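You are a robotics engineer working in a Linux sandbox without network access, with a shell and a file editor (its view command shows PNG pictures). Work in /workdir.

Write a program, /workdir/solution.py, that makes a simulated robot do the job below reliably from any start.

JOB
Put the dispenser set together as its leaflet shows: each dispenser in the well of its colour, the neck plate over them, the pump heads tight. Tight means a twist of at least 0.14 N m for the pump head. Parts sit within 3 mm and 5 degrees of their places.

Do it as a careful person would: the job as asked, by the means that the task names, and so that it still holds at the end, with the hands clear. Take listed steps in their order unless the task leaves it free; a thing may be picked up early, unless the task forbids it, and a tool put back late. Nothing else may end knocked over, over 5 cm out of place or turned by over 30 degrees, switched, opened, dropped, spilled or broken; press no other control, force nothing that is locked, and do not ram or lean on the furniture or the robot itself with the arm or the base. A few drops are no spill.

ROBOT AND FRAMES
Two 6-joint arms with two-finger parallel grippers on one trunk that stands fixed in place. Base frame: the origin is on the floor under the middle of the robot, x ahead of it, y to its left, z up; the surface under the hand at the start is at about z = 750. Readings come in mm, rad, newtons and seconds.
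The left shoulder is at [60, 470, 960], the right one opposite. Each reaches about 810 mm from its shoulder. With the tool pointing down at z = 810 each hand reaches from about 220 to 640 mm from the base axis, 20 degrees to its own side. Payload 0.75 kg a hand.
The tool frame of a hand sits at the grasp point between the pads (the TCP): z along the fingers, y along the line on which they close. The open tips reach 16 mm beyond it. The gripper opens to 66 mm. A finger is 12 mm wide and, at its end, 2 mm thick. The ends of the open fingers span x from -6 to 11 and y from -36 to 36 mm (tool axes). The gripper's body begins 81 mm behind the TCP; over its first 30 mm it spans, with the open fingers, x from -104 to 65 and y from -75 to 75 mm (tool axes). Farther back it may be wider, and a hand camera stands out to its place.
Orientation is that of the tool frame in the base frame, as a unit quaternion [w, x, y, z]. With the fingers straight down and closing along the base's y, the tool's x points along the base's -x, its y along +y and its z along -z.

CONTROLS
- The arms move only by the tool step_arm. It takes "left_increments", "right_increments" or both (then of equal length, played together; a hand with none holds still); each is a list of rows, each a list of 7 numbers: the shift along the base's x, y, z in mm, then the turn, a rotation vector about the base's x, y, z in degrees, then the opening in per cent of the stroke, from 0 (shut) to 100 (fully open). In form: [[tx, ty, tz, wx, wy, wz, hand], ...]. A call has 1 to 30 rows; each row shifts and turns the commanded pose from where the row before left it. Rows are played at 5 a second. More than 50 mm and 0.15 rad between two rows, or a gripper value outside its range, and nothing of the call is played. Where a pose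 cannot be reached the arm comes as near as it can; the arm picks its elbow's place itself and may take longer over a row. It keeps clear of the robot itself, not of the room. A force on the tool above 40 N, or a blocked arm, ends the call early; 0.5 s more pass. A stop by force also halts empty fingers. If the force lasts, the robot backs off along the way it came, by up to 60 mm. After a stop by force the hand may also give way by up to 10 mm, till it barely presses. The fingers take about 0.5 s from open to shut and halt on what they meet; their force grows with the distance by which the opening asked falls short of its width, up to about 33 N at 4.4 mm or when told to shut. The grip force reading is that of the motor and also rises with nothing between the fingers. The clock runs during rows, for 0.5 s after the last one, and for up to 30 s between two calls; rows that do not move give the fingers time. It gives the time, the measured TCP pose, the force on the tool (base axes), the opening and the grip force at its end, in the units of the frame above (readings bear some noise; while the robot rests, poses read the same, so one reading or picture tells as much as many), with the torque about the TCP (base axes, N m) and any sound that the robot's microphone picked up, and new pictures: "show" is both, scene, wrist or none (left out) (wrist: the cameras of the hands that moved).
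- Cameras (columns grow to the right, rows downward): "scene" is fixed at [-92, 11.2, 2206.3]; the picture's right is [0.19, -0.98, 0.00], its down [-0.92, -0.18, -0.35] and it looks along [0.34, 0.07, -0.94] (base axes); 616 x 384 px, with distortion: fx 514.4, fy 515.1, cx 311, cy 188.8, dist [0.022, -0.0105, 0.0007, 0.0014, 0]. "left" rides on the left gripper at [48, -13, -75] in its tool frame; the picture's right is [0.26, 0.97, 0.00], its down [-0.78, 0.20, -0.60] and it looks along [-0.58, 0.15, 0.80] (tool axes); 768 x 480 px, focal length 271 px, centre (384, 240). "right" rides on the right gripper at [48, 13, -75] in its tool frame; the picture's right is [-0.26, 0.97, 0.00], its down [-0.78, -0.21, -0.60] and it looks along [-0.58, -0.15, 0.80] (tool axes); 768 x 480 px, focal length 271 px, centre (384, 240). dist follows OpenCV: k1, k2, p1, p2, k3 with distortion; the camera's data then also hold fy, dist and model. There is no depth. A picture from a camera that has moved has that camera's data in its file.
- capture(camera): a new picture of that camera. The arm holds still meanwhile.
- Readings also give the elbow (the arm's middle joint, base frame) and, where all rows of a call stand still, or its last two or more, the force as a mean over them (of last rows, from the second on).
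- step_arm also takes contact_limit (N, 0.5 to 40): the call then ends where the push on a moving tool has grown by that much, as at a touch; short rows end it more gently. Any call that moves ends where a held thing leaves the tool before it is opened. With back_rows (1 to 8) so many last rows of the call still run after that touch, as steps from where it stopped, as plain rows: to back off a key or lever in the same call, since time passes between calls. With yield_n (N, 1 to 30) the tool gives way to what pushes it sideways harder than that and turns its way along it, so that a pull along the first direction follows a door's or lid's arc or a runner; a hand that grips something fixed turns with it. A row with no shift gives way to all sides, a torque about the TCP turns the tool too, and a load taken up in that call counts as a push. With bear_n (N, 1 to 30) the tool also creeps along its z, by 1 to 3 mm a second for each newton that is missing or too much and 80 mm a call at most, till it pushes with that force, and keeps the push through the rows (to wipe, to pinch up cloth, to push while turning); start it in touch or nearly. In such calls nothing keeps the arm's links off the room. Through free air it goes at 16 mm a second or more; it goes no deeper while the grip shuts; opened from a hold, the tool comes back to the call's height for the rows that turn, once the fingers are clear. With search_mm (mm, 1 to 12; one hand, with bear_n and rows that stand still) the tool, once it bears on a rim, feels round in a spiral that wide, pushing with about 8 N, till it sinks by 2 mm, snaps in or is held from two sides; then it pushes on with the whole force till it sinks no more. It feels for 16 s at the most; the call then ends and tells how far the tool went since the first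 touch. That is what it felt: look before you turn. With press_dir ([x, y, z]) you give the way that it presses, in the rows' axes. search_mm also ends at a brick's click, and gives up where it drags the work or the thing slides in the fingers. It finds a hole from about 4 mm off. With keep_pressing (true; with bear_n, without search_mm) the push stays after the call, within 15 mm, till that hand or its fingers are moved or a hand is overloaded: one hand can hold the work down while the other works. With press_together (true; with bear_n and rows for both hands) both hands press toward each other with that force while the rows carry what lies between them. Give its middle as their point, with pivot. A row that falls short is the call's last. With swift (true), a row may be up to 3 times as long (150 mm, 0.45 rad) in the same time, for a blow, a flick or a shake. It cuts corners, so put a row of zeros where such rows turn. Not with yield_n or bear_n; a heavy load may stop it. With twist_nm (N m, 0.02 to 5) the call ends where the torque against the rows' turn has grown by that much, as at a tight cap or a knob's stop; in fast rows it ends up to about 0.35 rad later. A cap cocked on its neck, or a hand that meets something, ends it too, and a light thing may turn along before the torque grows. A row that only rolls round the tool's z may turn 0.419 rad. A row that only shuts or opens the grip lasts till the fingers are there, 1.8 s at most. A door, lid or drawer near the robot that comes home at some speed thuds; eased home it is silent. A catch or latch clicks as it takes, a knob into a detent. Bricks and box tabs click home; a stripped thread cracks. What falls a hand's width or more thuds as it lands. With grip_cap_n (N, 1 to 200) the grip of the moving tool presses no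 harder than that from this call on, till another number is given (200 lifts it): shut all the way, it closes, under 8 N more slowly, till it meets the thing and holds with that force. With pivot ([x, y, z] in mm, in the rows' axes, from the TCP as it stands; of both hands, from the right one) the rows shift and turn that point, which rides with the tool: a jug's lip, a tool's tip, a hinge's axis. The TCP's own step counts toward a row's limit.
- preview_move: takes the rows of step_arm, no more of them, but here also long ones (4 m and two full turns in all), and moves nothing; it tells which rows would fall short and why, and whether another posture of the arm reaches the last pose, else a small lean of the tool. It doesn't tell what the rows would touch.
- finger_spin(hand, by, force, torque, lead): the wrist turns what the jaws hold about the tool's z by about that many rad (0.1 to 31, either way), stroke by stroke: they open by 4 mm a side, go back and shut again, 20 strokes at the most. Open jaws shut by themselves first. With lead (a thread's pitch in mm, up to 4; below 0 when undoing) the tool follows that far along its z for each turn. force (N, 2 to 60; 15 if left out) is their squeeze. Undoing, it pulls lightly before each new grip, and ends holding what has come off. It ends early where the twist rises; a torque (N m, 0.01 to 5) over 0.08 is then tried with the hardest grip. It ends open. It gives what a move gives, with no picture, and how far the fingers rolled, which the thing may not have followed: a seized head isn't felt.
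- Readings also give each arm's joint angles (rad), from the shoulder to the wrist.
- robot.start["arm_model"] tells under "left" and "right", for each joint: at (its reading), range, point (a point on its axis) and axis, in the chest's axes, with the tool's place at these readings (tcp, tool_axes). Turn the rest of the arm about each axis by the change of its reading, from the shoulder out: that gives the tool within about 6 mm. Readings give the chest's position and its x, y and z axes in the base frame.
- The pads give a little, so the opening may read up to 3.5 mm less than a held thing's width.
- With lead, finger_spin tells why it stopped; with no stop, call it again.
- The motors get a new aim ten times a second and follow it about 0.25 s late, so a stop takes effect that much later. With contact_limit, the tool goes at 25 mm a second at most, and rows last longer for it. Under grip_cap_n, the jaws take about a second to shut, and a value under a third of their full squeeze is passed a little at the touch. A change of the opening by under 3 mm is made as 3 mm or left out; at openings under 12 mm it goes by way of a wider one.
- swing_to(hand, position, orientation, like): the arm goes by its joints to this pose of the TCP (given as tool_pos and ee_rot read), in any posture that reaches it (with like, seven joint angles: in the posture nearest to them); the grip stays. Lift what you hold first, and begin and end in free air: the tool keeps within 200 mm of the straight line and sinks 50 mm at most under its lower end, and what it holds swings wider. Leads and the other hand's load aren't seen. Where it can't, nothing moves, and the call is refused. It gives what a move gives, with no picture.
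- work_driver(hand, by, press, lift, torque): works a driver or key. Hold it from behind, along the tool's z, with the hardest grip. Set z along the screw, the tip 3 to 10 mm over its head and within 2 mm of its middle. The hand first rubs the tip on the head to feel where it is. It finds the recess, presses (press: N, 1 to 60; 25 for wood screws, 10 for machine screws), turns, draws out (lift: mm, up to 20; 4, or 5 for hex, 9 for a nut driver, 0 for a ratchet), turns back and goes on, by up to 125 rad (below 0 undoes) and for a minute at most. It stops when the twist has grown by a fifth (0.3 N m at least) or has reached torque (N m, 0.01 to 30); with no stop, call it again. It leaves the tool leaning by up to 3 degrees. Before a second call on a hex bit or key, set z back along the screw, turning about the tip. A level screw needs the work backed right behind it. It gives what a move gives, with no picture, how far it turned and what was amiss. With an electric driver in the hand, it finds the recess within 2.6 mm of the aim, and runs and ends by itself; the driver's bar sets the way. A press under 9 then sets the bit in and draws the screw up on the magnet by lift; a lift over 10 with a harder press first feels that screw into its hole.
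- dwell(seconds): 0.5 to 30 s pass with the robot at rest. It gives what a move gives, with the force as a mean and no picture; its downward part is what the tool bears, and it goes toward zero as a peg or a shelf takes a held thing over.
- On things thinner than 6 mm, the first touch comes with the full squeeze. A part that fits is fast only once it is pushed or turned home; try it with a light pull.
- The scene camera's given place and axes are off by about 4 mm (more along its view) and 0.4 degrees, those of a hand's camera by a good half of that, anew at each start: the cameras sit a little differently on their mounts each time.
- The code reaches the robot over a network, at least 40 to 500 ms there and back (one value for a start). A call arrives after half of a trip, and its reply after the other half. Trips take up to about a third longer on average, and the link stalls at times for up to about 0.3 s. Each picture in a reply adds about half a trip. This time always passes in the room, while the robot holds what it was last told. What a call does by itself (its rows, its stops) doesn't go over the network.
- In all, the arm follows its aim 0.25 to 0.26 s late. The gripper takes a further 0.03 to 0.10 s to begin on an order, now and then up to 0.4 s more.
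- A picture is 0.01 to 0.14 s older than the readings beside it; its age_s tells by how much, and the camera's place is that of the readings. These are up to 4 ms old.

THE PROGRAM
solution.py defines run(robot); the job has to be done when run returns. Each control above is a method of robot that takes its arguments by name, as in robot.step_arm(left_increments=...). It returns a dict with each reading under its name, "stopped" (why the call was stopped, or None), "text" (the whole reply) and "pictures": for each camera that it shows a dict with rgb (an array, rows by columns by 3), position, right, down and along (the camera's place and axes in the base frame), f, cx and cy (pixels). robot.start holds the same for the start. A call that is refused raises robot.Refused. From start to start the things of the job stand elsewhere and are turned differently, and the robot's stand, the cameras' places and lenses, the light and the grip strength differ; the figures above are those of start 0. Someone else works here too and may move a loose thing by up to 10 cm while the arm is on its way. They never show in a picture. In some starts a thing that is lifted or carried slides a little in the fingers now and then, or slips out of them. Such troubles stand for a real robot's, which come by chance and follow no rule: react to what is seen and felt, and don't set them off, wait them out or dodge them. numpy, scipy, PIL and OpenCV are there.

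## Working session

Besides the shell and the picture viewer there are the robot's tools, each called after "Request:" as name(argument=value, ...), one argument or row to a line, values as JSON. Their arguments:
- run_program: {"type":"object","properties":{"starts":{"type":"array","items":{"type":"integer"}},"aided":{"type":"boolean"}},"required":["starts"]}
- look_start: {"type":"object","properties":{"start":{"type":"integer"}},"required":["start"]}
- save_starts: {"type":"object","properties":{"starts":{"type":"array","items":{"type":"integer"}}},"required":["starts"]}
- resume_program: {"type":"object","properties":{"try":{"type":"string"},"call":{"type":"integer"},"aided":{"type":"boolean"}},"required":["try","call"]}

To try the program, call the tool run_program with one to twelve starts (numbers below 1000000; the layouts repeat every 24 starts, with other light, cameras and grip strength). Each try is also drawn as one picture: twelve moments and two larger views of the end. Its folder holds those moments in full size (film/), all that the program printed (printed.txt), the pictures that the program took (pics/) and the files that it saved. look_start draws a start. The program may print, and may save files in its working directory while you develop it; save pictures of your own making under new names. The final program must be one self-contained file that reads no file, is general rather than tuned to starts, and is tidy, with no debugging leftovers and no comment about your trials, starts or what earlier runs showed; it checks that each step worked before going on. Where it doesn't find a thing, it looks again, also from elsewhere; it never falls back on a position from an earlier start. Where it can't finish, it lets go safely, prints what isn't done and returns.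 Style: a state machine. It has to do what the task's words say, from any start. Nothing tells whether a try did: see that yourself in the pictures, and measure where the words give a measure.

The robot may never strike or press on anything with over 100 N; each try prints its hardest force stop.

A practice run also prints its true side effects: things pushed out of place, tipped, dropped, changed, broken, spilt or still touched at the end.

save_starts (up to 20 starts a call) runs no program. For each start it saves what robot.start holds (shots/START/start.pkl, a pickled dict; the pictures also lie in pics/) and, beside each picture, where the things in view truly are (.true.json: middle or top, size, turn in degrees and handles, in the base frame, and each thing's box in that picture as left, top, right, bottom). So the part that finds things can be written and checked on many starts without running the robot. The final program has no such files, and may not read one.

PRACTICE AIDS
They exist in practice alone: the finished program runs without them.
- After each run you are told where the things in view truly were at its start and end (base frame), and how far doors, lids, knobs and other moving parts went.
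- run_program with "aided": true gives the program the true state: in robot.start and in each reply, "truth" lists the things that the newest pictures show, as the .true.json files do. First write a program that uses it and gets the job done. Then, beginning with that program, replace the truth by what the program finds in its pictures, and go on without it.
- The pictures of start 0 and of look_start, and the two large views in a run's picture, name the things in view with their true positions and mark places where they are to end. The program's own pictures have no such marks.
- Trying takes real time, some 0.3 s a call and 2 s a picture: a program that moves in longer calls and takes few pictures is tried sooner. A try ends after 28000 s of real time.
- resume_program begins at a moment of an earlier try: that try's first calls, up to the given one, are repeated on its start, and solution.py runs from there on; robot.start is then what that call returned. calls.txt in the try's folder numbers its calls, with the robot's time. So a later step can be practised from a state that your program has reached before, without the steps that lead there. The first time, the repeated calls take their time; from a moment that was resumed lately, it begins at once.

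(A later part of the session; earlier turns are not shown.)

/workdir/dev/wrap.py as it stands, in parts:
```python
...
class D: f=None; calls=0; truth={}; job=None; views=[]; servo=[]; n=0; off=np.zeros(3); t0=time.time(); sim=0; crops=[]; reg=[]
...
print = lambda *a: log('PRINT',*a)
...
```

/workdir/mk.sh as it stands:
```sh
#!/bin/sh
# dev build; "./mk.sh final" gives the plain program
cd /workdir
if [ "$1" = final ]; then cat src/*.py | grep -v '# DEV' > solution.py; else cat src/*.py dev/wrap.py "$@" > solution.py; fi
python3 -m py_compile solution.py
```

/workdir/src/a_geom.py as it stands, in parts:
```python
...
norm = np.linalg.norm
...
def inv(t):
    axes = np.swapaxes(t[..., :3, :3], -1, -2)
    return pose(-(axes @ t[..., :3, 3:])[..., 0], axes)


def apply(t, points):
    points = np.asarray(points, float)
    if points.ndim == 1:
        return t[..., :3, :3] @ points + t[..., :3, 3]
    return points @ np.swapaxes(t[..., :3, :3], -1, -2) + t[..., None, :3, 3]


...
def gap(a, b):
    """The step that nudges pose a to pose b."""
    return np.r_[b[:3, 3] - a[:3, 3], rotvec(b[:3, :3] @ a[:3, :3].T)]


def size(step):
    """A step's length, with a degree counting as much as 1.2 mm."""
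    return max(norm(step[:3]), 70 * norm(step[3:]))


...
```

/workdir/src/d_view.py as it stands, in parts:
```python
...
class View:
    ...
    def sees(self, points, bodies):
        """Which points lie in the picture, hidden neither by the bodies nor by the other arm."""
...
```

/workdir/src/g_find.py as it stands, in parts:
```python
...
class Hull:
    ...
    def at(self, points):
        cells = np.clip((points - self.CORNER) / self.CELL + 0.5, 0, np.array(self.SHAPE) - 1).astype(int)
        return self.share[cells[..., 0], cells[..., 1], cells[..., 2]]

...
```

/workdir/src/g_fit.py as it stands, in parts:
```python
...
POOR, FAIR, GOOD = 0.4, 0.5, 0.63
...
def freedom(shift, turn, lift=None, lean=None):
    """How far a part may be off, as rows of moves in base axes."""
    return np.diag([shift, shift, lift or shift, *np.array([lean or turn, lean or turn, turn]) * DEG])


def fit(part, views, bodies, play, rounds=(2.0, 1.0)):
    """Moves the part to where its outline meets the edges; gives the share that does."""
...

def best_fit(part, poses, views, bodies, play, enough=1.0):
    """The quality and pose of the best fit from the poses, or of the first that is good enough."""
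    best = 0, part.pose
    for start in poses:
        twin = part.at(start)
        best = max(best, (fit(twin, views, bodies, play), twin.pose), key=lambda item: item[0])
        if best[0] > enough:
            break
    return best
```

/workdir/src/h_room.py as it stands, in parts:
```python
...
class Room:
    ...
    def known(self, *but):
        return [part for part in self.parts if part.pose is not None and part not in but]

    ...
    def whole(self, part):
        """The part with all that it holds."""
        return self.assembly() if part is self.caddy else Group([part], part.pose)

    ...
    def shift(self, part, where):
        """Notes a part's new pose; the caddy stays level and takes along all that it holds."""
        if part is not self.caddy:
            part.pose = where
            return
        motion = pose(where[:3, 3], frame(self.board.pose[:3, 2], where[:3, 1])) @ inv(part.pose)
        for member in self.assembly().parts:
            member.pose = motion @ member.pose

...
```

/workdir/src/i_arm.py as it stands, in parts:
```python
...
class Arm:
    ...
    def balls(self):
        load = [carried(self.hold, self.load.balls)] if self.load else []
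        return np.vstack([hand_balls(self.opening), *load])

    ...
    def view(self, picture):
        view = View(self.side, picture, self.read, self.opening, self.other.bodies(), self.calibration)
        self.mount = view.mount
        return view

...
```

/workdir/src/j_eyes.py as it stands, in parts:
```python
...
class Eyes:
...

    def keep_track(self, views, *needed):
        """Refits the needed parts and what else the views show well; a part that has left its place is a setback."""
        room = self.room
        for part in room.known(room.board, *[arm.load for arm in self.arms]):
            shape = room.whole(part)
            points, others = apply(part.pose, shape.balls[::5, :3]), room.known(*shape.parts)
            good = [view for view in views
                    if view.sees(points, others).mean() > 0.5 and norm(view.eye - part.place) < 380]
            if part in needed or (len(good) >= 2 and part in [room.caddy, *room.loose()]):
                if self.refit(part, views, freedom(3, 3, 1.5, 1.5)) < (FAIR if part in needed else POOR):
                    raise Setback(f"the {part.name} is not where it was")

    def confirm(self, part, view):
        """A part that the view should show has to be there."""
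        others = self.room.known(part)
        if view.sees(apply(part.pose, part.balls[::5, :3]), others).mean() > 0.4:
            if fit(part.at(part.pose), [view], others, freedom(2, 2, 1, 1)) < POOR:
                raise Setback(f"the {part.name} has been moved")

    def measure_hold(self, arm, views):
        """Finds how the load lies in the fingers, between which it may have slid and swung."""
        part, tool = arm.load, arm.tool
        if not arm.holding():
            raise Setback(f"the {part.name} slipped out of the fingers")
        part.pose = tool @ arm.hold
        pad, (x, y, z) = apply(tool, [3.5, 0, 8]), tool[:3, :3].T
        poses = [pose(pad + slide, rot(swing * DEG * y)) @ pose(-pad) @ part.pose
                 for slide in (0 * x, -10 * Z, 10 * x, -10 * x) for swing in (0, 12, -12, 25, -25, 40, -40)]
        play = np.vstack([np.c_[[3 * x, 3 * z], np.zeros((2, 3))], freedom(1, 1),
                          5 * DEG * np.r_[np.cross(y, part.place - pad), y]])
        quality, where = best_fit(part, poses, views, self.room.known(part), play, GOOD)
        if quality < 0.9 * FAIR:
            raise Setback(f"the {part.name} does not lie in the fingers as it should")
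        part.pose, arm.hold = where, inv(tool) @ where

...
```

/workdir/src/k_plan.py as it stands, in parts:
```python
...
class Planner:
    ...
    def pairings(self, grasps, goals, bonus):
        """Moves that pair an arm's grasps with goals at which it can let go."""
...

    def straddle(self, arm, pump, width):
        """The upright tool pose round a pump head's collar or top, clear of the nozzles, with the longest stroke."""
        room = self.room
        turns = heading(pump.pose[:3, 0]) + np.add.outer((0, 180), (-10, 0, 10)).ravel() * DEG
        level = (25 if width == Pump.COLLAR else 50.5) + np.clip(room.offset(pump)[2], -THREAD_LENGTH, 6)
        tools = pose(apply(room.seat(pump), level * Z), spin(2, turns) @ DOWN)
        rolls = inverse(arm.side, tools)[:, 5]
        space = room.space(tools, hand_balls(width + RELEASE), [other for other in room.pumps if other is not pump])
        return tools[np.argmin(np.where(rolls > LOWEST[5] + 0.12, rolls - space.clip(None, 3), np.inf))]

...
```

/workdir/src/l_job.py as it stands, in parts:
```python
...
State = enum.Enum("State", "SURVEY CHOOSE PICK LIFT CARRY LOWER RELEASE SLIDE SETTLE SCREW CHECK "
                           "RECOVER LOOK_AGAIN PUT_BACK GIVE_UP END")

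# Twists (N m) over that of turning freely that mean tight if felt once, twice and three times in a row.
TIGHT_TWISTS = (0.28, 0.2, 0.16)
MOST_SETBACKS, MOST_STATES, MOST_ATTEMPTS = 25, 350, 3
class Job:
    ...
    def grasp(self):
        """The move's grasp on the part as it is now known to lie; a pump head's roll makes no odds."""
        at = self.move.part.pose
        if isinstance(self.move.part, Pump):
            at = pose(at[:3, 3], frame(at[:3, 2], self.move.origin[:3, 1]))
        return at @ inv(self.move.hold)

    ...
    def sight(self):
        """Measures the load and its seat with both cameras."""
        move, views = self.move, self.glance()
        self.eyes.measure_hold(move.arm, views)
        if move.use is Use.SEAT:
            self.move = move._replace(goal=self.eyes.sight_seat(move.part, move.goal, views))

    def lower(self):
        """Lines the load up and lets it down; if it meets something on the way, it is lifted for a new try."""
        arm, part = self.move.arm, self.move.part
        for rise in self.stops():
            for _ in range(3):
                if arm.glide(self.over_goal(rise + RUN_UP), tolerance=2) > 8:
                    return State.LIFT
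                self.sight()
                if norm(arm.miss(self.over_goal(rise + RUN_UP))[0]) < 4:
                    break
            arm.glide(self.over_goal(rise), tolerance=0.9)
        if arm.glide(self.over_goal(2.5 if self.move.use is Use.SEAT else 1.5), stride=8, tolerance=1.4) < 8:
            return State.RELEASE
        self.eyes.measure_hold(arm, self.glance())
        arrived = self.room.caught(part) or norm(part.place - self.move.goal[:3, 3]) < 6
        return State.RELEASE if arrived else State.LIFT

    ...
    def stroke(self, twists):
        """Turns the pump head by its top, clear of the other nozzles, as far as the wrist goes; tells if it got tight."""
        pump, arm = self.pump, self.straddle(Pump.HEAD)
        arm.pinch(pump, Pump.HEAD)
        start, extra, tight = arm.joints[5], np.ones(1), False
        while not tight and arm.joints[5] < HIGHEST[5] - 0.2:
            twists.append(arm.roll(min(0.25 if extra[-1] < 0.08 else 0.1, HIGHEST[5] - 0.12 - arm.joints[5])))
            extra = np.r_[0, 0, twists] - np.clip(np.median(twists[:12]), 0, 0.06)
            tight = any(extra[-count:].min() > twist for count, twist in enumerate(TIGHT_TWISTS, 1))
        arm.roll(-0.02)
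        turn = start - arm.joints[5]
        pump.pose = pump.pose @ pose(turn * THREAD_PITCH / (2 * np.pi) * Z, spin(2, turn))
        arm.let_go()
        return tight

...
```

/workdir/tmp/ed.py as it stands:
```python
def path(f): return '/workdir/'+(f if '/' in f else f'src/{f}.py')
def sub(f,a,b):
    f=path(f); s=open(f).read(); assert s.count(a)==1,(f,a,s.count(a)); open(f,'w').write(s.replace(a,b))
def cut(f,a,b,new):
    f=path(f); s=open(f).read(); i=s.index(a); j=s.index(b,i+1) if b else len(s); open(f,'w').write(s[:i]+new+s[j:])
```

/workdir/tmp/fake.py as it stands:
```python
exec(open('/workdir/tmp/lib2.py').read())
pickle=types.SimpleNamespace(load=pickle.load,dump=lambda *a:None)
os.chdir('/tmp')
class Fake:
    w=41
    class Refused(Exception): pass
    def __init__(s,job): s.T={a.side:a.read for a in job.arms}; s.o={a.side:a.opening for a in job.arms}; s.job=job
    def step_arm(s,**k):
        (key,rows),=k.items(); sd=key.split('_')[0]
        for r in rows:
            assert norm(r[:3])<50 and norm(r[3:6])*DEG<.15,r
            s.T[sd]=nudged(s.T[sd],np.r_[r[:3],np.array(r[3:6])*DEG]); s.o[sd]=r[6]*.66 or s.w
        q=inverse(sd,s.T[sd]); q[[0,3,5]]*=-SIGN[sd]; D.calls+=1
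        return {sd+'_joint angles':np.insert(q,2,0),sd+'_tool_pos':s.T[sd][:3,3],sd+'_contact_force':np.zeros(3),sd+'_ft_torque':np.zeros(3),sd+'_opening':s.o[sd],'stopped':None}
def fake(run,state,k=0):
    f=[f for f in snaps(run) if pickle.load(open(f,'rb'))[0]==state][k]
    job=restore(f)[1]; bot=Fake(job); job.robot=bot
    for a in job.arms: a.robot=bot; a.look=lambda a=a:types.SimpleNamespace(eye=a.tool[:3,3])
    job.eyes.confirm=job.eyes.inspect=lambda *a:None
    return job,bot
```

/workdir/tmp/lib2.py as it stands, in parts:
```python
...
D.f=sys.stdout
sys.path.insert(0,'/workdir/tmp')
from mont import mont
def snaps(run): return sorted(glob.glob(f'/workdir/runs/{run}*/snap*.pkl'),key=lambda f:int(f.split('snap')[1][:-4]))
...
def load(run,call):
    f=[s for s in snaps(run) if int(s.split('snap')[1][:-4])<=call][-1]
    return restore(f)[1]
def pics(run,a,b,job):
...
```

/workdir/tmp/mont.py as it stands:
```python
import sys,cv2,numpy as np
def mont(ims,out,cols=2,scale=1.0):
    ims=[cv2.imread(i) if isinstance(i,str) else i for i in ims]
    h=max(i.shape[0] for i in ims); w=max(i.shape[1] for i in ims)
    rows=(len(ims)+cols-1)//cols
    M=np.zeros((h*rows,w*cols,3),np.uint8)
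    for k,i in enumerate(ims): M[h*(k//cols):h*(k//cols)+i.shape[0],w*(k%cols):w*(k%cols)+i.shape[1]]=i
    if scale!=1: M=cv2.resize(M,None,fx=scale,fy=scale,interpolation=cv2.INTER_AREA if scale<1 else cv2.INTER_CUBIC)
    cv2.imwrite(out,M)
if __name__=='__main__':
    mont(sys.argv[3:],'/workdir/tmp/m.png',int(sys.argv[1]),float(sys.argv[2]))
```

```bash
cd /workdir && cat src/c_shapes.py
```

```text
# ------------------------------------------------------------------ shapes
# A solid is a row: centre, half sizes, and 1 if it is a rod along z, 0 if a box.
# An edge sample is a row: point and direction. A ball is a row: centre and radius.

TABLE_Z = 750.0


def box(x0, x1, y0, y1, z0, z1):
    return [(x0 + x1) / 2, (y0 + y1) / 2, (z0 + z1) / 2,
            abs(x1 - x0) / 2, abs(y1 - y0) / 2, abs(z1 - z0) / 2, 0]


def rod(radius, z0, z1):
    return [0, 0, (z0 + z1) / 2, radius, radius, (z1 - z0) / 2, 1]


def line(a, b, step=4.0):
    a, b = np.array(a, float), np.array(b, float)
    count = max(int(norm(b - a) / step), 1)
    return np.c_[a + np.outer((np.arange(count) + 0.5) / count, b - a), [unit(b - a)] * count]


def loop(corners, step=4.0):
    return np.vstack([line(a, b, step) for a, b in zip(corners, [*corners[1:], corners[0]])])


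def ring(radius, z, x=0.0, y=0.0, count=16):
    turn = spin(2, np.linspace(0, 2 * np.pi, count, endpoint=False))
    return np.c_[radius * turn[:, :, 0] + [x, y, z], turn[:, :, 1]]


def level_frame(x0, x1, y0, y1, z, step=4.0):
    return loop([(x0, y0, z), (x1, y0, z), (x1, y1, z), (x0, y1, z)], step)


def box_edges(x0, x1, y0, y1, z0, z1, step=4.0):
    return np.vstack([level_frame(x0, x1, y0, y1, z, step) for z in (z0, z1)]
                     + [line((x, y, z0), (x, y, z1), step) for x in (x0, x1) for y in (y0, y1)])


def skin(solid, step, radius=0.0):
    """Balls spread over a solid's surface."""
    centre, half = np.array(solid[:3]), np.array(solid[3:6])
    ticks = [np.linspace(-1, 1, int(np.ceil(2 * h / step)) + 1) for h in half]
    grid = np.array(list(itertools.product(*ticks)))
    grid = grid[abs(grid).max(1) == 1]
    if solid[6]:
        grid[:, :2] = unit(grid[:, :2]) * abs(grid[:, :2]).max(1, keepdims=True)
    return np.c_[centre + grid * half, np.full(len(grid), radius)]


def carried(t, balls):
    return np.c_[apply(t, balls[:, :3]), balls[:, 3]]


class Body:
    """Solids at a pose, which block both motion and sight."""

    def __init__(self, solids, at):
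        self.solids, self.pose = np.array(solids, float), at
        self.extent = (abs(self.solids[:, :3]) + self.solids[:, 3:6]).max(0)

    @property
    def place(self):
        return self.pose[:3, 3]

    def at(self, where):
        twin = copy.copy(self)
        twin.pose = where
        return twin

    def distance(self, points, far=100.0):
        """Signed distances of points from the body, up to far."""
        local = np.float32(self.pose[:3, :3].T @ (points.reshape(-1, 3) - self.place).T)
        result = np.full(local.shape[1], far)
        near = np.flatnonzero((abs(local) < self.extent[:, None] + far).all(0))
        local = local.take(near, 1)
        for solid in np.float32(self.solids):
            out = abs(local - solid[:3, None]) - solid[3:6, None]
            if solid[6]:
                out = np.array([norm(local[:2], axis=0) - solid[3], out[2]])
            result[near] = np.minimum(result[near], norm(np.maximum(out, 0), axis=0) + np.minimum(out.max(0), 0))
        return result.reshape(points.shape[:-1])

    def hides(self, points, eye, grow=0.0):
        """Which points the body hides from the eye."""
        back = inv(self.pose)
        start = apply(back, points)
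        way = apply(back, eye) - start + 1e-7
        hidden = np.zeros(way.shape[:-1], bool)
        for solid in self.solids:
            p, half = start - solid[:3], solid[3:6] + grow
            a, b = (-half - p) / way, (half - p) / way
            enter, leave = np.minimum(a, b).max(-1), np.maximum(a, b).min(-1)
            if solid[6]:
                speed = np.sum(way[..., :2] ** 2, -1)
                middle = -np.sum(p[..., :2] * way[..., :2], -1) / speed
                chord = middle ** 2 - (np.sum(p[..., :2] ** 2, -1) - half[0] ** 2) / speed
                chord = np.sqrt(np.maximum(chord, 0))
                enter, leave = np.maximum(enter, middle - chord), np.minimum(leave, middle + chord)
            hidden |= np.maximum(enter, 0) < np.minimum(leave, 1)
        return hidden


# Slices through a finger, in tool axes: z, least x, greatest x, thickness.
FINGER = np.array([(-75, -33, 30, 28), (-42, -26, 25, 26), (-30, -21, 21, 23),
                   (-22, -17, 18, 18), (0, -7, 12, 10), (16, -1, 9, 2)], float)
PALM = [box(-35, 25, -75, 75, -100, -76), box(-104, -35, -28, 30, -135, -90),
        box(25, 66, -26, 26, -105, -70)]
WRIST = rod(45, -HAND - 30, -100)
PALM_BALLS = np.vstack([skin(solid, 16, 3) for solid in PALM]
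                       + [[(0, 0, z, 50) for z in (-130, -165, -200)]])
PLATFORM = Body([box(-400, 180, -800, 800, 780, 835), box(-70, 165, 360, 580, 835, 1010),
                 box(-70, 165, -580, -360, 835, 1010)], pose())


def finger_slice(z):
    return [np.interp(z, FINGER[:, 0], column) for column in FINGER.T[1:]]


def finger_points(sign, opening, levels, shares=(0, 1)):
    points = []
    for z in levels:
        x0, x1, thickness = finger_slice(z)
        points += [(x0 + share * (x1 - x0), sign * (opening / 2 + y), z)
                   for share in shares for y in (0, thickness)]
    return np.array(points)


def hand_balls(opening):
    levels = [16, 12, 8, 4, 0, -5, -10, -16, -22, -30, -38, -48, -60]
    fingers = np.vstack([finger_points(s, opening, levels, (0, 0.33, 0.67, 1)) for s in (1, -1)])
    return np.vstack([np.c_[fingers, np.zeros(len(fingers))], PALM_BALLS])


def arm_bodies(side, tool, opening):
    """The hand, forearm and upper arm as bodies."""
    solids = PALM + [WRIST]
    for sign, (z0, z1) in itertools.product((1, -1), itertools.pairwise([-76, -35, -18, -6, 6, 16])):
        x0, x1, thickness = finger_slice(z0)
        solids.append(box(x0, x1, sign * opening / 2, sign * (opening / 2 + thickness), z0, z1))
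    joints = chain(side, inverse(side, tool))[1][1:4]
    return [Body(solids, tool)] + [Body([rod(45, -40, norm(b - a) + 40)], pose(a, frame(b - a, Z + 0.01)))
                                   for a, b in itertools.pairwise(joints)]


# ------------------------------------------------------------------- parts

WELLS = (-58.0, 0.0, 58.0)
COLOURS = ("teal", "orange", "purple")
Use = enum.Enum("Use", "SEAT CARRY DRAG")  # what a grip has to be good for


def lattice(xs, ys, zs):
    return np.array(list(itertools.product(xs, ys, zs)), float)


def spread(draws, *ranges):
    """Rows of numbers from 0 to 1, each spread over its range."""
    return [low + draw * (high - low) for draw, (low, high) in zip(draws, ranges)]


def holds(spots, turns, pitches, depths):
    """Poses of a part in the tool frame that have its spots between the pads."""
    pads = np.array([3.5, 0, 0]) + np.multiply.outer(depths, Z)
    return pose(pads) @ inv(pose(spots, spin(2, turns * DEG) @ spin(1, pitches * DEG) @ DOWN))


class Part(Body):
    """A thing of known shape; its pose is None while it has not been found.

    Its marks tell which tint to expect where: tint, weight, points. A weight
    below zero is for points that should not show the tint. ALIKE lists the
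    moves that the marks can hardly tell apart. STOPS are the heights over its
    seat at which it is lined up, below CAUGHT the seat guides it, TIP is the z
    at which it enters, and RIM marks the seat's mouth round the seated part.
    Its grips turn random draws into holds, widths and costs.
    """

    SOLIDS = EDGES = marks = None
    ALIKE, STOPS, TIP = [pose()], (15.0,), 0.0
    name, well = "", 0.0

    def __init__(self):
        super().__init__(self.SOLIDS, None)
        self.balls = np.vstack([skin(solid, max(self.extent) / 5) for solid in self.SOLIDS])
        self.corners = np.vstack([skin(solid, max(solid[3:6]) * (2 - 1.5 * solid[6]))[:, :3] for solid in self.SOLIDS])

    def outline(self, eye):
        """Edge samples in the room, with the rods' flanks as seen from the eye."""
        edges, local = [self.EDGES], apply(inv(self.pose), eye)
        for _, _, z, radius, _, half, _ in self.solids[self.solids[:, 6] == 1]:
            spread = np.arccos(min(radius / max(norm(local[:2]), 1e-6), 1))
            for sign in (1, -1):
                flank = radius * spin(2, heading(local) + sign * spread)[:, 0]
                edges.append(line(flank + (z - half) * Z, flank + (z + half) * Z, 3.0))
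        edges = np.vstack(edges)
        return apply(self.pose, edges[:, :3]), edges[:, 3:] @ self.pose[:3, :3].T


class Board(Part):
    """The work board with its block; the origin lies on its top."""

    name = "work board"
    HOLES = (-60, 0, 60)
    SOLIDS = [box(-250, 250, -120, 120, -8, 0), box(185, 225, -90, 90, 0, 62)]
    EDGES = np.vstack([box_edges(-250, 250, -120, 120, -8, 0, 12), box_edges(185, 225, -90, 90, 0, 62, 8),
                       *[ring(4, 62, 205, y, 8) for y in HOLES]])
    ALIKE = [pose(), pose(axes=spin(2, np.pi))]
    marks = [("brown", 1, level_frame(-240, 240, -110, 110, 0, 50)),
             ("brown", 0.5, lattice((-150, 0, 150), (-60, 60), [0])),
             ("brown", -1, level_frame(-260, 260, -130, 130, 0, 50))]

    @property
    def block(self):
        return Body(self.solids[1:], self.pose)


class Caddy(Part):
    """Its wells lie along x, and their coloured labels face -y."""

    name = "caddy"
    SOLIDS = [box(-87, 87, -29, 29, -21, 18.6), box(-87, 87, -29, -25, 18, 21), box(-87, 87, 25, 29, 18, 21)]
    EDGES = np.vstack([box_edges(-87, 87, -29, 29, -21, 21, 6),
                       *[level_frame(x - 22.5, x + 22.5, -22.5, 22.5, 18.6, 6) for x in WELLS]])
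    ALIKE = [pose(x * X) for x in sorted(WELLS, key=abs)]
    marks = [("grey", 1, level_frame(-84, 84, -26, 26, 20, 20)),
             ("grey", -0.6, level_frame(-94, 94, -36, 36, 20, 24))]

    def grips(self, draws, use):
        """By one end, which can then be raised a little."""
        x, z, turn, pitch = spread(draws, (-25, 25), (0, 12), (0, 360), (-65, 65))
        return (holds(np.c_[x + np.copysign(55, x), 0 * x, z], turn // 180 * 180, pitch, 9), 58 + 0 * x,
                0.2 * z + 0.03 * abs(pitch) - 0.1 * abs(x))


class Bottle(Part):
    SOLIDS = [box(-21.4, 21.4, -21.4, 21.4, -55.5, 30.7), rod(10.5, 31, 56)]
    STOPS, CAUGHT, TIP, RIM = (38.0,), 35.0, -55.5, level_frame(-24, 24, -24, 24, -20, 16)[:, :3]
    LABEL = np.array([(22, -17.4, -14), (22, 17.4, -14), (22, 17.4, 23), (22, -17.4, 23)])
    EDGES = np.vstack([box_edges(-21.4, 21.4, -21.4, 21.4, -55.5, 30.7, 5), ring(10.5, 56), ring(7.8, 56),
                       *map(loop, LABEL @ spin(2, np.arange(4) * np.pi / 2))])
    ALIKE = [pose(axes=spin(2, a * DEG)) for a in (0, 30, 60)] + [pose(-z * Z, spin(0, np.pi)) for z in (10, 25)]

    def __init__(self, colour):
        super().__init__()
        self.name = colour + " dispenser"
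        self.marks = [(colour, 0.8, lattice((-18, 18), (-18, 18), (-50, -25, 0, 27))),
                      (colour, 0.2, lattice([0], [0], (42, 52))),
                      (colour, -0.3, np.vstack([ring(29, z, count=4) for z in (-40, 20)])),
                      (colour, -0.3, lattice((-17, 17), (-17, 17), (-65, 44)))]

    def grips(self, draws, use):
        """By the upper half to seat it, anywhere on the body to carry it, and by the neck to drag it."""
        heights, pitches = {Use.SEAT: [(-4, 20), (0, 80)], Use.CARRY: [(-48, 20), (0, 165)],
                            Use.DRAG: [(44, 52), (45, 125)]}[use]
        z, turn, pitch, way = spread(draws, heights, (0, 360), pitches, (-1, 1))
        pitch = np.copysign(pitch, way)
        if use is Use.DRAG:
            return holds(np.outer(z, Z), turn, pitch, 8), 21 + 0 * z, 0.5 * (z - 44)
        turn, shallow = turn // 90 * 90, (30 * draws[4] - 15).clip(0) * (use is Use.CARRY)
        spots = np.outer(z, Z) + np.copysign(shallow, way)[:, None] * spin(2, turn * DEG)[..., 0]
        return (holds(spots, turn, pitch, 3 + 0.45 * shallow), 44 + 0 * z,
                0.25 * abs(z + 6 - 14 * self.pose[2, 2]) + 0.05 * abs(pitch) * (use is Use.SEAT) + shallow)


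class Neck(Part):
    """The top of a bottle, in the bottle's frame."""

    name = "neck"
    SOLIDS, TIP = [rod(10.5, 41, 56)], 56.0
    EDGES = np.vstack([ring(10.5, 56, count=24), ring(7.8, 56)])


class Plate(Part):
    name = "neck plate"
    SOLIDS = [box(-87, 87, -21, 21, -4, 4)]
    EDGES = np.vstack([box_edges(-87, 87, -21, 21, -4, 4, 5), *[ring(12.5, 4, x) for x in WELLS]])
    marks = [("grey", 1, lattice((-82, -38, -20, 20, 38, 82), (-16, 16), [3])),
             ("grey", -0.4, level_frame(-94, 94, -28, 28, 3, 28)),
             ("grey", -0.2, lattice(WELLS, [0], [3]))]
    ALIKE, STOPS, CAUGHT, RIM = Caddy.ALIKE, (30.0,), 16.0, lattice(WELLS, (-9, 0, 9), [22])

    def grips(self, draws, use):
        x, turn, pitch = spread(draws, (-78, 78), (0, 360), (-50, 50))
        z = 5 * abs(np.sin(pitch * DEG)) - 2.6
        return holds(np.c_[x, 0 * x, z], turn // 180 * 180, pitch, 16), 42 + 0 * x, 0.1 * abs(x) + 0.06 * abs(pitch)


class Pump(Part):
    """Along its z: tube, collar, stem and head; the nozzle points along x."""

    name = "pump head"
    SOLIDS = [rod(2.6, -46, 5.5), rod(14.4, 5.5, 25.2), rod(3.3, 25.2, 36.2), rod(8.8, 36.2, 46),
              box(0, 24, -2.4, 2.4, 40.4, 45.4)]
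    EDGES = np.vstack([ring(14.4, 5.5), ring(14.4, 25.2), ring(8.8, 36.2, count=10), ring(8.8, 46, count=10),
                       ring(1.3, -46, count=6)])
    marks = [("black", 0.3, lattice((-7, 7), (-7, 7), (8, 22))),
             ("black", 0.15, lattice((0, 12, 20), [0], [42])),
             ("white", 0.35, lattice([0], [0], np.arange(-42, 0, 7))),
             ("grey", 0.2, lattice([0], [0], np.arange(-40, 45, 12))),
             ("black", -0.3, np.vstack([ring(23, 15, count=6), ring(12, -8, count=4)])),
             ("white", -0.3, np.vstack([ring(11, z, count=4) for z in (-36, -16)] + [ring(2, -56, count=2)]))]
    STOPS, CAUGHT, TIP, RIM = (67.0, 14.0), 22.0, 5.5, ring(13, 15)[:, :3]
    COLLAR, HEAD = 28.8, 17.6

    def grips(self, draws, use):
        """By the collar; by the tube too if it need not be held exactly."""
        z, turn, pitch, depth = spread(draws, (-34, -5), (0, 360), (-80, 80), (2, 11))
        tube = (draws[4] < 0.5) & (use is not Use.SEAT)
        pitch, depth = np.where(tube, [np.sign(pitch) * 55 + pitch * 0.9, 9 + depth * 0.4], [pitch, depth])
        return (holds(np.outer(np.where(tube, z, 15.5), Z), turn, pitch, depth), np.where(tube, 5.2, self.COLLAR),
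                np.where(tube, 6 - 0.1 * z, 0.3 * depth + 0.04 * abs(pitch)))


class Group(Part):
    """Parts taken together as one rigid thing."""

    def __init__(self, parts, origin, name="room"):
        self.name, self.pose, self.parts = name, origin, parts
        self.members = [part.at(inv(origin) @ part.pose) for part in parts]
        self.balls = np.vstack([carried(part.pose, part.balls) for part in self.members])
        self.corners = np.vstack([apply(part.pose, part.corners) for part in self.members])
        self.extent = abs(self.corners).max(0)
        self.marks = [(tint, weight, apply(part.pose, points[:, :3]))
                      for part in self.members for tint, weight, points in part.marks]

    def placed(self):
        return [part.at(self.pose @ part.pose) for part in self.members]

    def outline(self, eye):
        return map(np.vstack, zip(*[part.outline(eye) for part in self.placed()]))

    def hides(self, points, eye, grow=0.0):
        return np.any([part.hides(points, eye, grow) for part in self.placed()], 0)
```

```bash
cd /workdir && cat > tmp/e9.py <<'EOF'
import sys; sys.path.insert(0,'/workdir/tmp')
from ed import *
sub('h_room',"where[:3, 1])) @ inv(part.pose)","where[:3, 1])) @ np.linalg.inv(part.pose)")
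cut('g_fit','def best_fit(',None,'''def best_fit(part, poses, views, bodies, play, enough=1.0, handicap=0.0):
    """The quality and pose of the best fit from the poses, or of the first that is good enough.

    A fit far from the part's own pose has to be better by the handicap.
    """
    fits = []
    for twin in map(part.at, poses):
        quality = fit(twin, views, bodies, play)
        fits.append((quality - handicap * min(size(gap(part.pose, twin.pose)) / 30, 1), quality, twin.pose))
        if fits[-1][0] > enough:
            break
    return max(fits, key=lambda item: item[0])[1:]


''')
sub('j_eyes','''    def keep_track(self, views, *needed):''','''    def share_seen(self, part, view):
        shape = self.room.whole(part)
        return view.sees(apply(part.pose, shape.balls[::5, :3]), self.room.known(*shape.parts)).mean()

    def keep_track(self, views, *needed):''')
sub('j_eyes','''            shape = room.whole(part)
            points, others = apply(part.pose, shape.balls[::5, :3]), room.known(*shape.parts)
            good = [view for view in views
                    if view.sees(points, others).mean() > 0.5 and norm(view.eye - part.place) < 380]
''','''            good = [view for view in views if self.share_seen(part, view) > 0.5 and norm(view.eye - part.place) < 380]
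''')
sub('j_eyes','''        others = self.room.known(part)
        if view.sees(apply(part.pose, part.balls[::5, :3]), others).mean() > 0.4:
            if fit(part.at(part.pose), [view], others, freedom(2, 2, 1, 1)) < POOR:
''','''        if self.share_seen(part, view) > 0.4:
            if fit(part.at(part.pose), [view], self.room.known(part), freedom(2, 2, 1, 1)) < POOR:
''')
sub('j_eyes','''        part.pose = tool @ arm.hold
        pad,''','''        part.pose = tool @ arm.hold
        if max(self.share_seen(part, view) for view in views) < 0.3:
            return
        pad,''')
sub('j_eyes',"self.room.known(part), play, GOOD)","self.room.known(part), play, GOOD, handicap=0.14)")
sub('k_plan','''    def straddle(self, arm, pump, width):''','''    def still_works(self, move):
        """Whether the move can be brought to its end although the part may have shifted in the fingers."""
        self.margin, grasp = 0.5, move._replace(hold=move.arm.hold)
        return size(gap(move.hold, grasp.hold)) < 5 or bool(self.pairings([grasp], move.goal[None], np.zeros(1)))

    def straddle(self, arm, pump, width):''')
sub('k_plan',"else 50.5)","else 49.5)")
sub('l_job','''                self.sight()
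''','''                self.sight()
                if not self.planner.still_works(self.move):
                    return State.LIFT
''')
sub('l_job','''# Twists (N m) over that of turning freely that mean tight if felt once, twice and three times in a row.
TIGHT_TWISTS = (0.28, 0.2, 0.16)''','''# For a number of last readings, the mean twist (N m) over that of turning freely that means tight.
TIGHT_TWISTS = {1: 0.24, 3: 0.19, 6: 0.135}''')
sub('l_job',"np.r_[0, 0, twists]","np.r_[np.zeros(6), twists]")
sub('l_job',"any(extra[-count:].min() > twist for count, twist in enumerate(TIGHT_TWISTS, 1))","any(extra[-count:].mean() > twist for count, twist in TIGHT_TWISTS.items())")
EOF
python3 tmp/e9.py && ./mk.sh && cat tmp/lib2.py && cat tmp/mh.py && cat tmp/tw.py
```

```text
import glob,sys
for m in sorted(glob.glob('/workdir/src/*.py'))+['/workdir/dev/wrap.py']: exec(compile(open(m).read(),m,'exec'))
del print
D.f=sys.stdout
sys.path.insert(0,'/workdir/tmp')
from mont import mont
def snaps(run): return sorted(glob.glob(f'/workdir/runs/{run}*/snap*.pkl'),key=lambda f:int(f.split('snap')[1][:-4]))
def stockviews(f):
    V,cloud,P=pickle.load(open(f,'rb'))
    for v in V: v.rgb=cv2.imdecode(v.rgb,-1); v.clear=cv2.imdecode(v.clear,-1)
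    return V,cloud,P
import json
def load(run,call):
    f=[s for s in snaps(run) if int(s.split('snap')[1][:-4])<=call][-1]
    return restore(f)[1]
def pics(run,a,b,job):
    d=glob.glob(f'/workdir/runs/{run}*')[0]; S=pickle.load(open(d+'/servo.pkl','rb')); V=[]; cal=job.eyes.calibration
    C=[int(l.split()[0]) for l in open(d+'/calls.txt') if 'capture' in l]
    Fs=sorted([f[:-4] for f in glob.glob(d+'/pics/*.png') if '/000_' not in f and 'scene' not in f],key=lambda f:int(f.split('/')[-1].split('_')[0]))
    for c,f in zip(C[::-1],Fs[::-1]):
        if a<=c<=b:
            sd=f.split('_')[-1]
            p=json.load(open(f+'.json')); p['rgb']=cv2.imread(f+'.png')[...,::-1].copy()
            me,ot=[[s for s in S if s[0]<=c and (s[1]==sd)==k][-1:] for k in (True,False)]
            if not me or not ot: continue
            me,ot=me[0],ot[0]
            V.append(View(sd,p,me[3],me[6],arm_bodies(ot[1],cal.true_tool(ot[1],ot[3]),ot[6]),cal)); V[-1].call=c
    return V[::-1]
def show(V,parts,cols=6,scale=1): mont([crop(v,p,f'{v.call}') for p in parts for v in V],'/workdir/tmp/m.jpg',cols,scale)
def full(V,cols=2,scale=.8): mont([(255*(v.rgb[...,::-1]/255.)**.7).astype('u1') for v in V],'/workdir/tmp/m.jpg',cols,scale)
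import glob,re,itertools,numpy as np
SW=[0,12,-12,25,-25,40,-40]*4
n=0
for r in sorted(glob.glob('/workdir/runs/03[03]*')+glob.glob('/workdir/runs/029*')):
    st=''
    for k,g in itertools.groupby((l for l in open(r+'/log.txt') if 'None hardest' not in l),key=lambda l:'fit measure_hold' in l):
        g=list(g)
        if not k:
            for l in g:
                if l.startswith('=='): st=' '.join(l.split()[1:4:2])
            continue
        C=[]
        for l in g:
            m=re.search(r'measure_hold (\w+).* n(\d) q([\d.]+) .*err\[(.*)\] tilt ([\d.]+)/(\d+)',l)
            C.append((float(m[3]),np.linalg.norm([float(x) for x in m[4].split()]),abs(float(m[5])-int(m[6]))))
        C=np.array(C); n+=1
        b=C[:,0].argmax(); ok=(C[:,2]<8)&(C[:,1]<C[:,1].min()+6)
        if (not ok[b] or C[b,1]>13) or (abs(SW[b])>20 and not ok[0]): print(r[-12:],st,m[1],'n'+m[2],'best#%d sw%d q%.2f err%.0f dt%.0f'%(b,SW[b],*C[b]),'WRONG' if not ok[b] else 'ok','| first q%.2f err%.0f dt%.0f'%tuple(C[0]),'| best ok q%.2f'%C[ok,0].max(initial=0))
print(n)
import glob,sys,re
for r in sorted(glob.glob(f'/workdir/runs/{sys.argv[1]}*')):
    L=[l for l in open(r+'/log.txt')]
    tw=[];out=[]
    for l in L:
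        m=re.match(r'((?: -?\d+)+)\s',l)
        if m: tw+=m[1].split()
        if 'stroke tight' in l:
            if 'True' in l: out.append(' '.join(tw[-6:])+' '+l.split()[-1])
            tw=[]
        if 'screwed' in l: out[-1]+=' '+l.split()[1]+' '+l.split()[-1]
    print(r[-3:],' | '.join(out))
```

```bash
cd /workdir && cat > tmp/sh1.py <<'EOF'
exec(open('/workdir/tmp/lib2.py').read())
out=collections.defaultdict(list)
for run in ['033_start139','033_start137','033_start132','033_start120','033_start141','033_start134']:
    for f in snaps(run):
        name,job,D.off,c=pickle.load(open(f,'rb'))
        if name not in('carry','put_back'): continue
        arm=job.move.arm
        if not arm.load: continue
        V=[v for v in pics(run,c-3,c,job) if v.side==arm.side]
        if not V: continue
        out[arm.load.name.split()[-1],round(job.move.width)].append(round(job.eyes.share_seen(arm.load,V[-1]),2))
for k,v in out.items(): print(k,[float(x) for x in sorted(v)])
EOF
time python3 tmp/sh1.py
```

```text
('dispenser', 44) [0.62, 0.62, 0.62, 0.65, 0.65, 0.65, 0.68, 0.7, 0.7, 0.7, 0.72, 0.72, 0.72, 0.75, 0.75, 0.75, 0.75, 0.78, 0.78, 0.8, 0.8]
('plate', 42) [0.39, 0.39, 0.5, 0.56, 0.61, 0.61, 0.72, 0.72, 0.78, 0.83]
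('head', 29) [0.67, 0.67, 0.7, 0.7, 0.73, 0.73, 0.73, 0.73, 0.76, 0.76, 0.76, 0.76, 0.76, 0.79, 0.79, 0.79, 0.79, 0.82, 0.82]
('head', 5) [0.0, 0.0, 0.0, 0.03, 0.06, 0.06, 0.06, 0.06, 0.06, 0.33, 0.55, 0.61, 0.67, 0.7, 0.73, 0.82]
real	0m2.114s
user	0m2.061s
sys	0m0.158s
```

```bash
cd /workdir && cp -r src bak/src9 && rm -f tmp/DUMP && df -h /workdir | tail -1 && timeout 200 python3 tmp/fake.py 2>&1 | tail -5
```

```text
/dev/vda        252G  9.3G   72G  12% /
```

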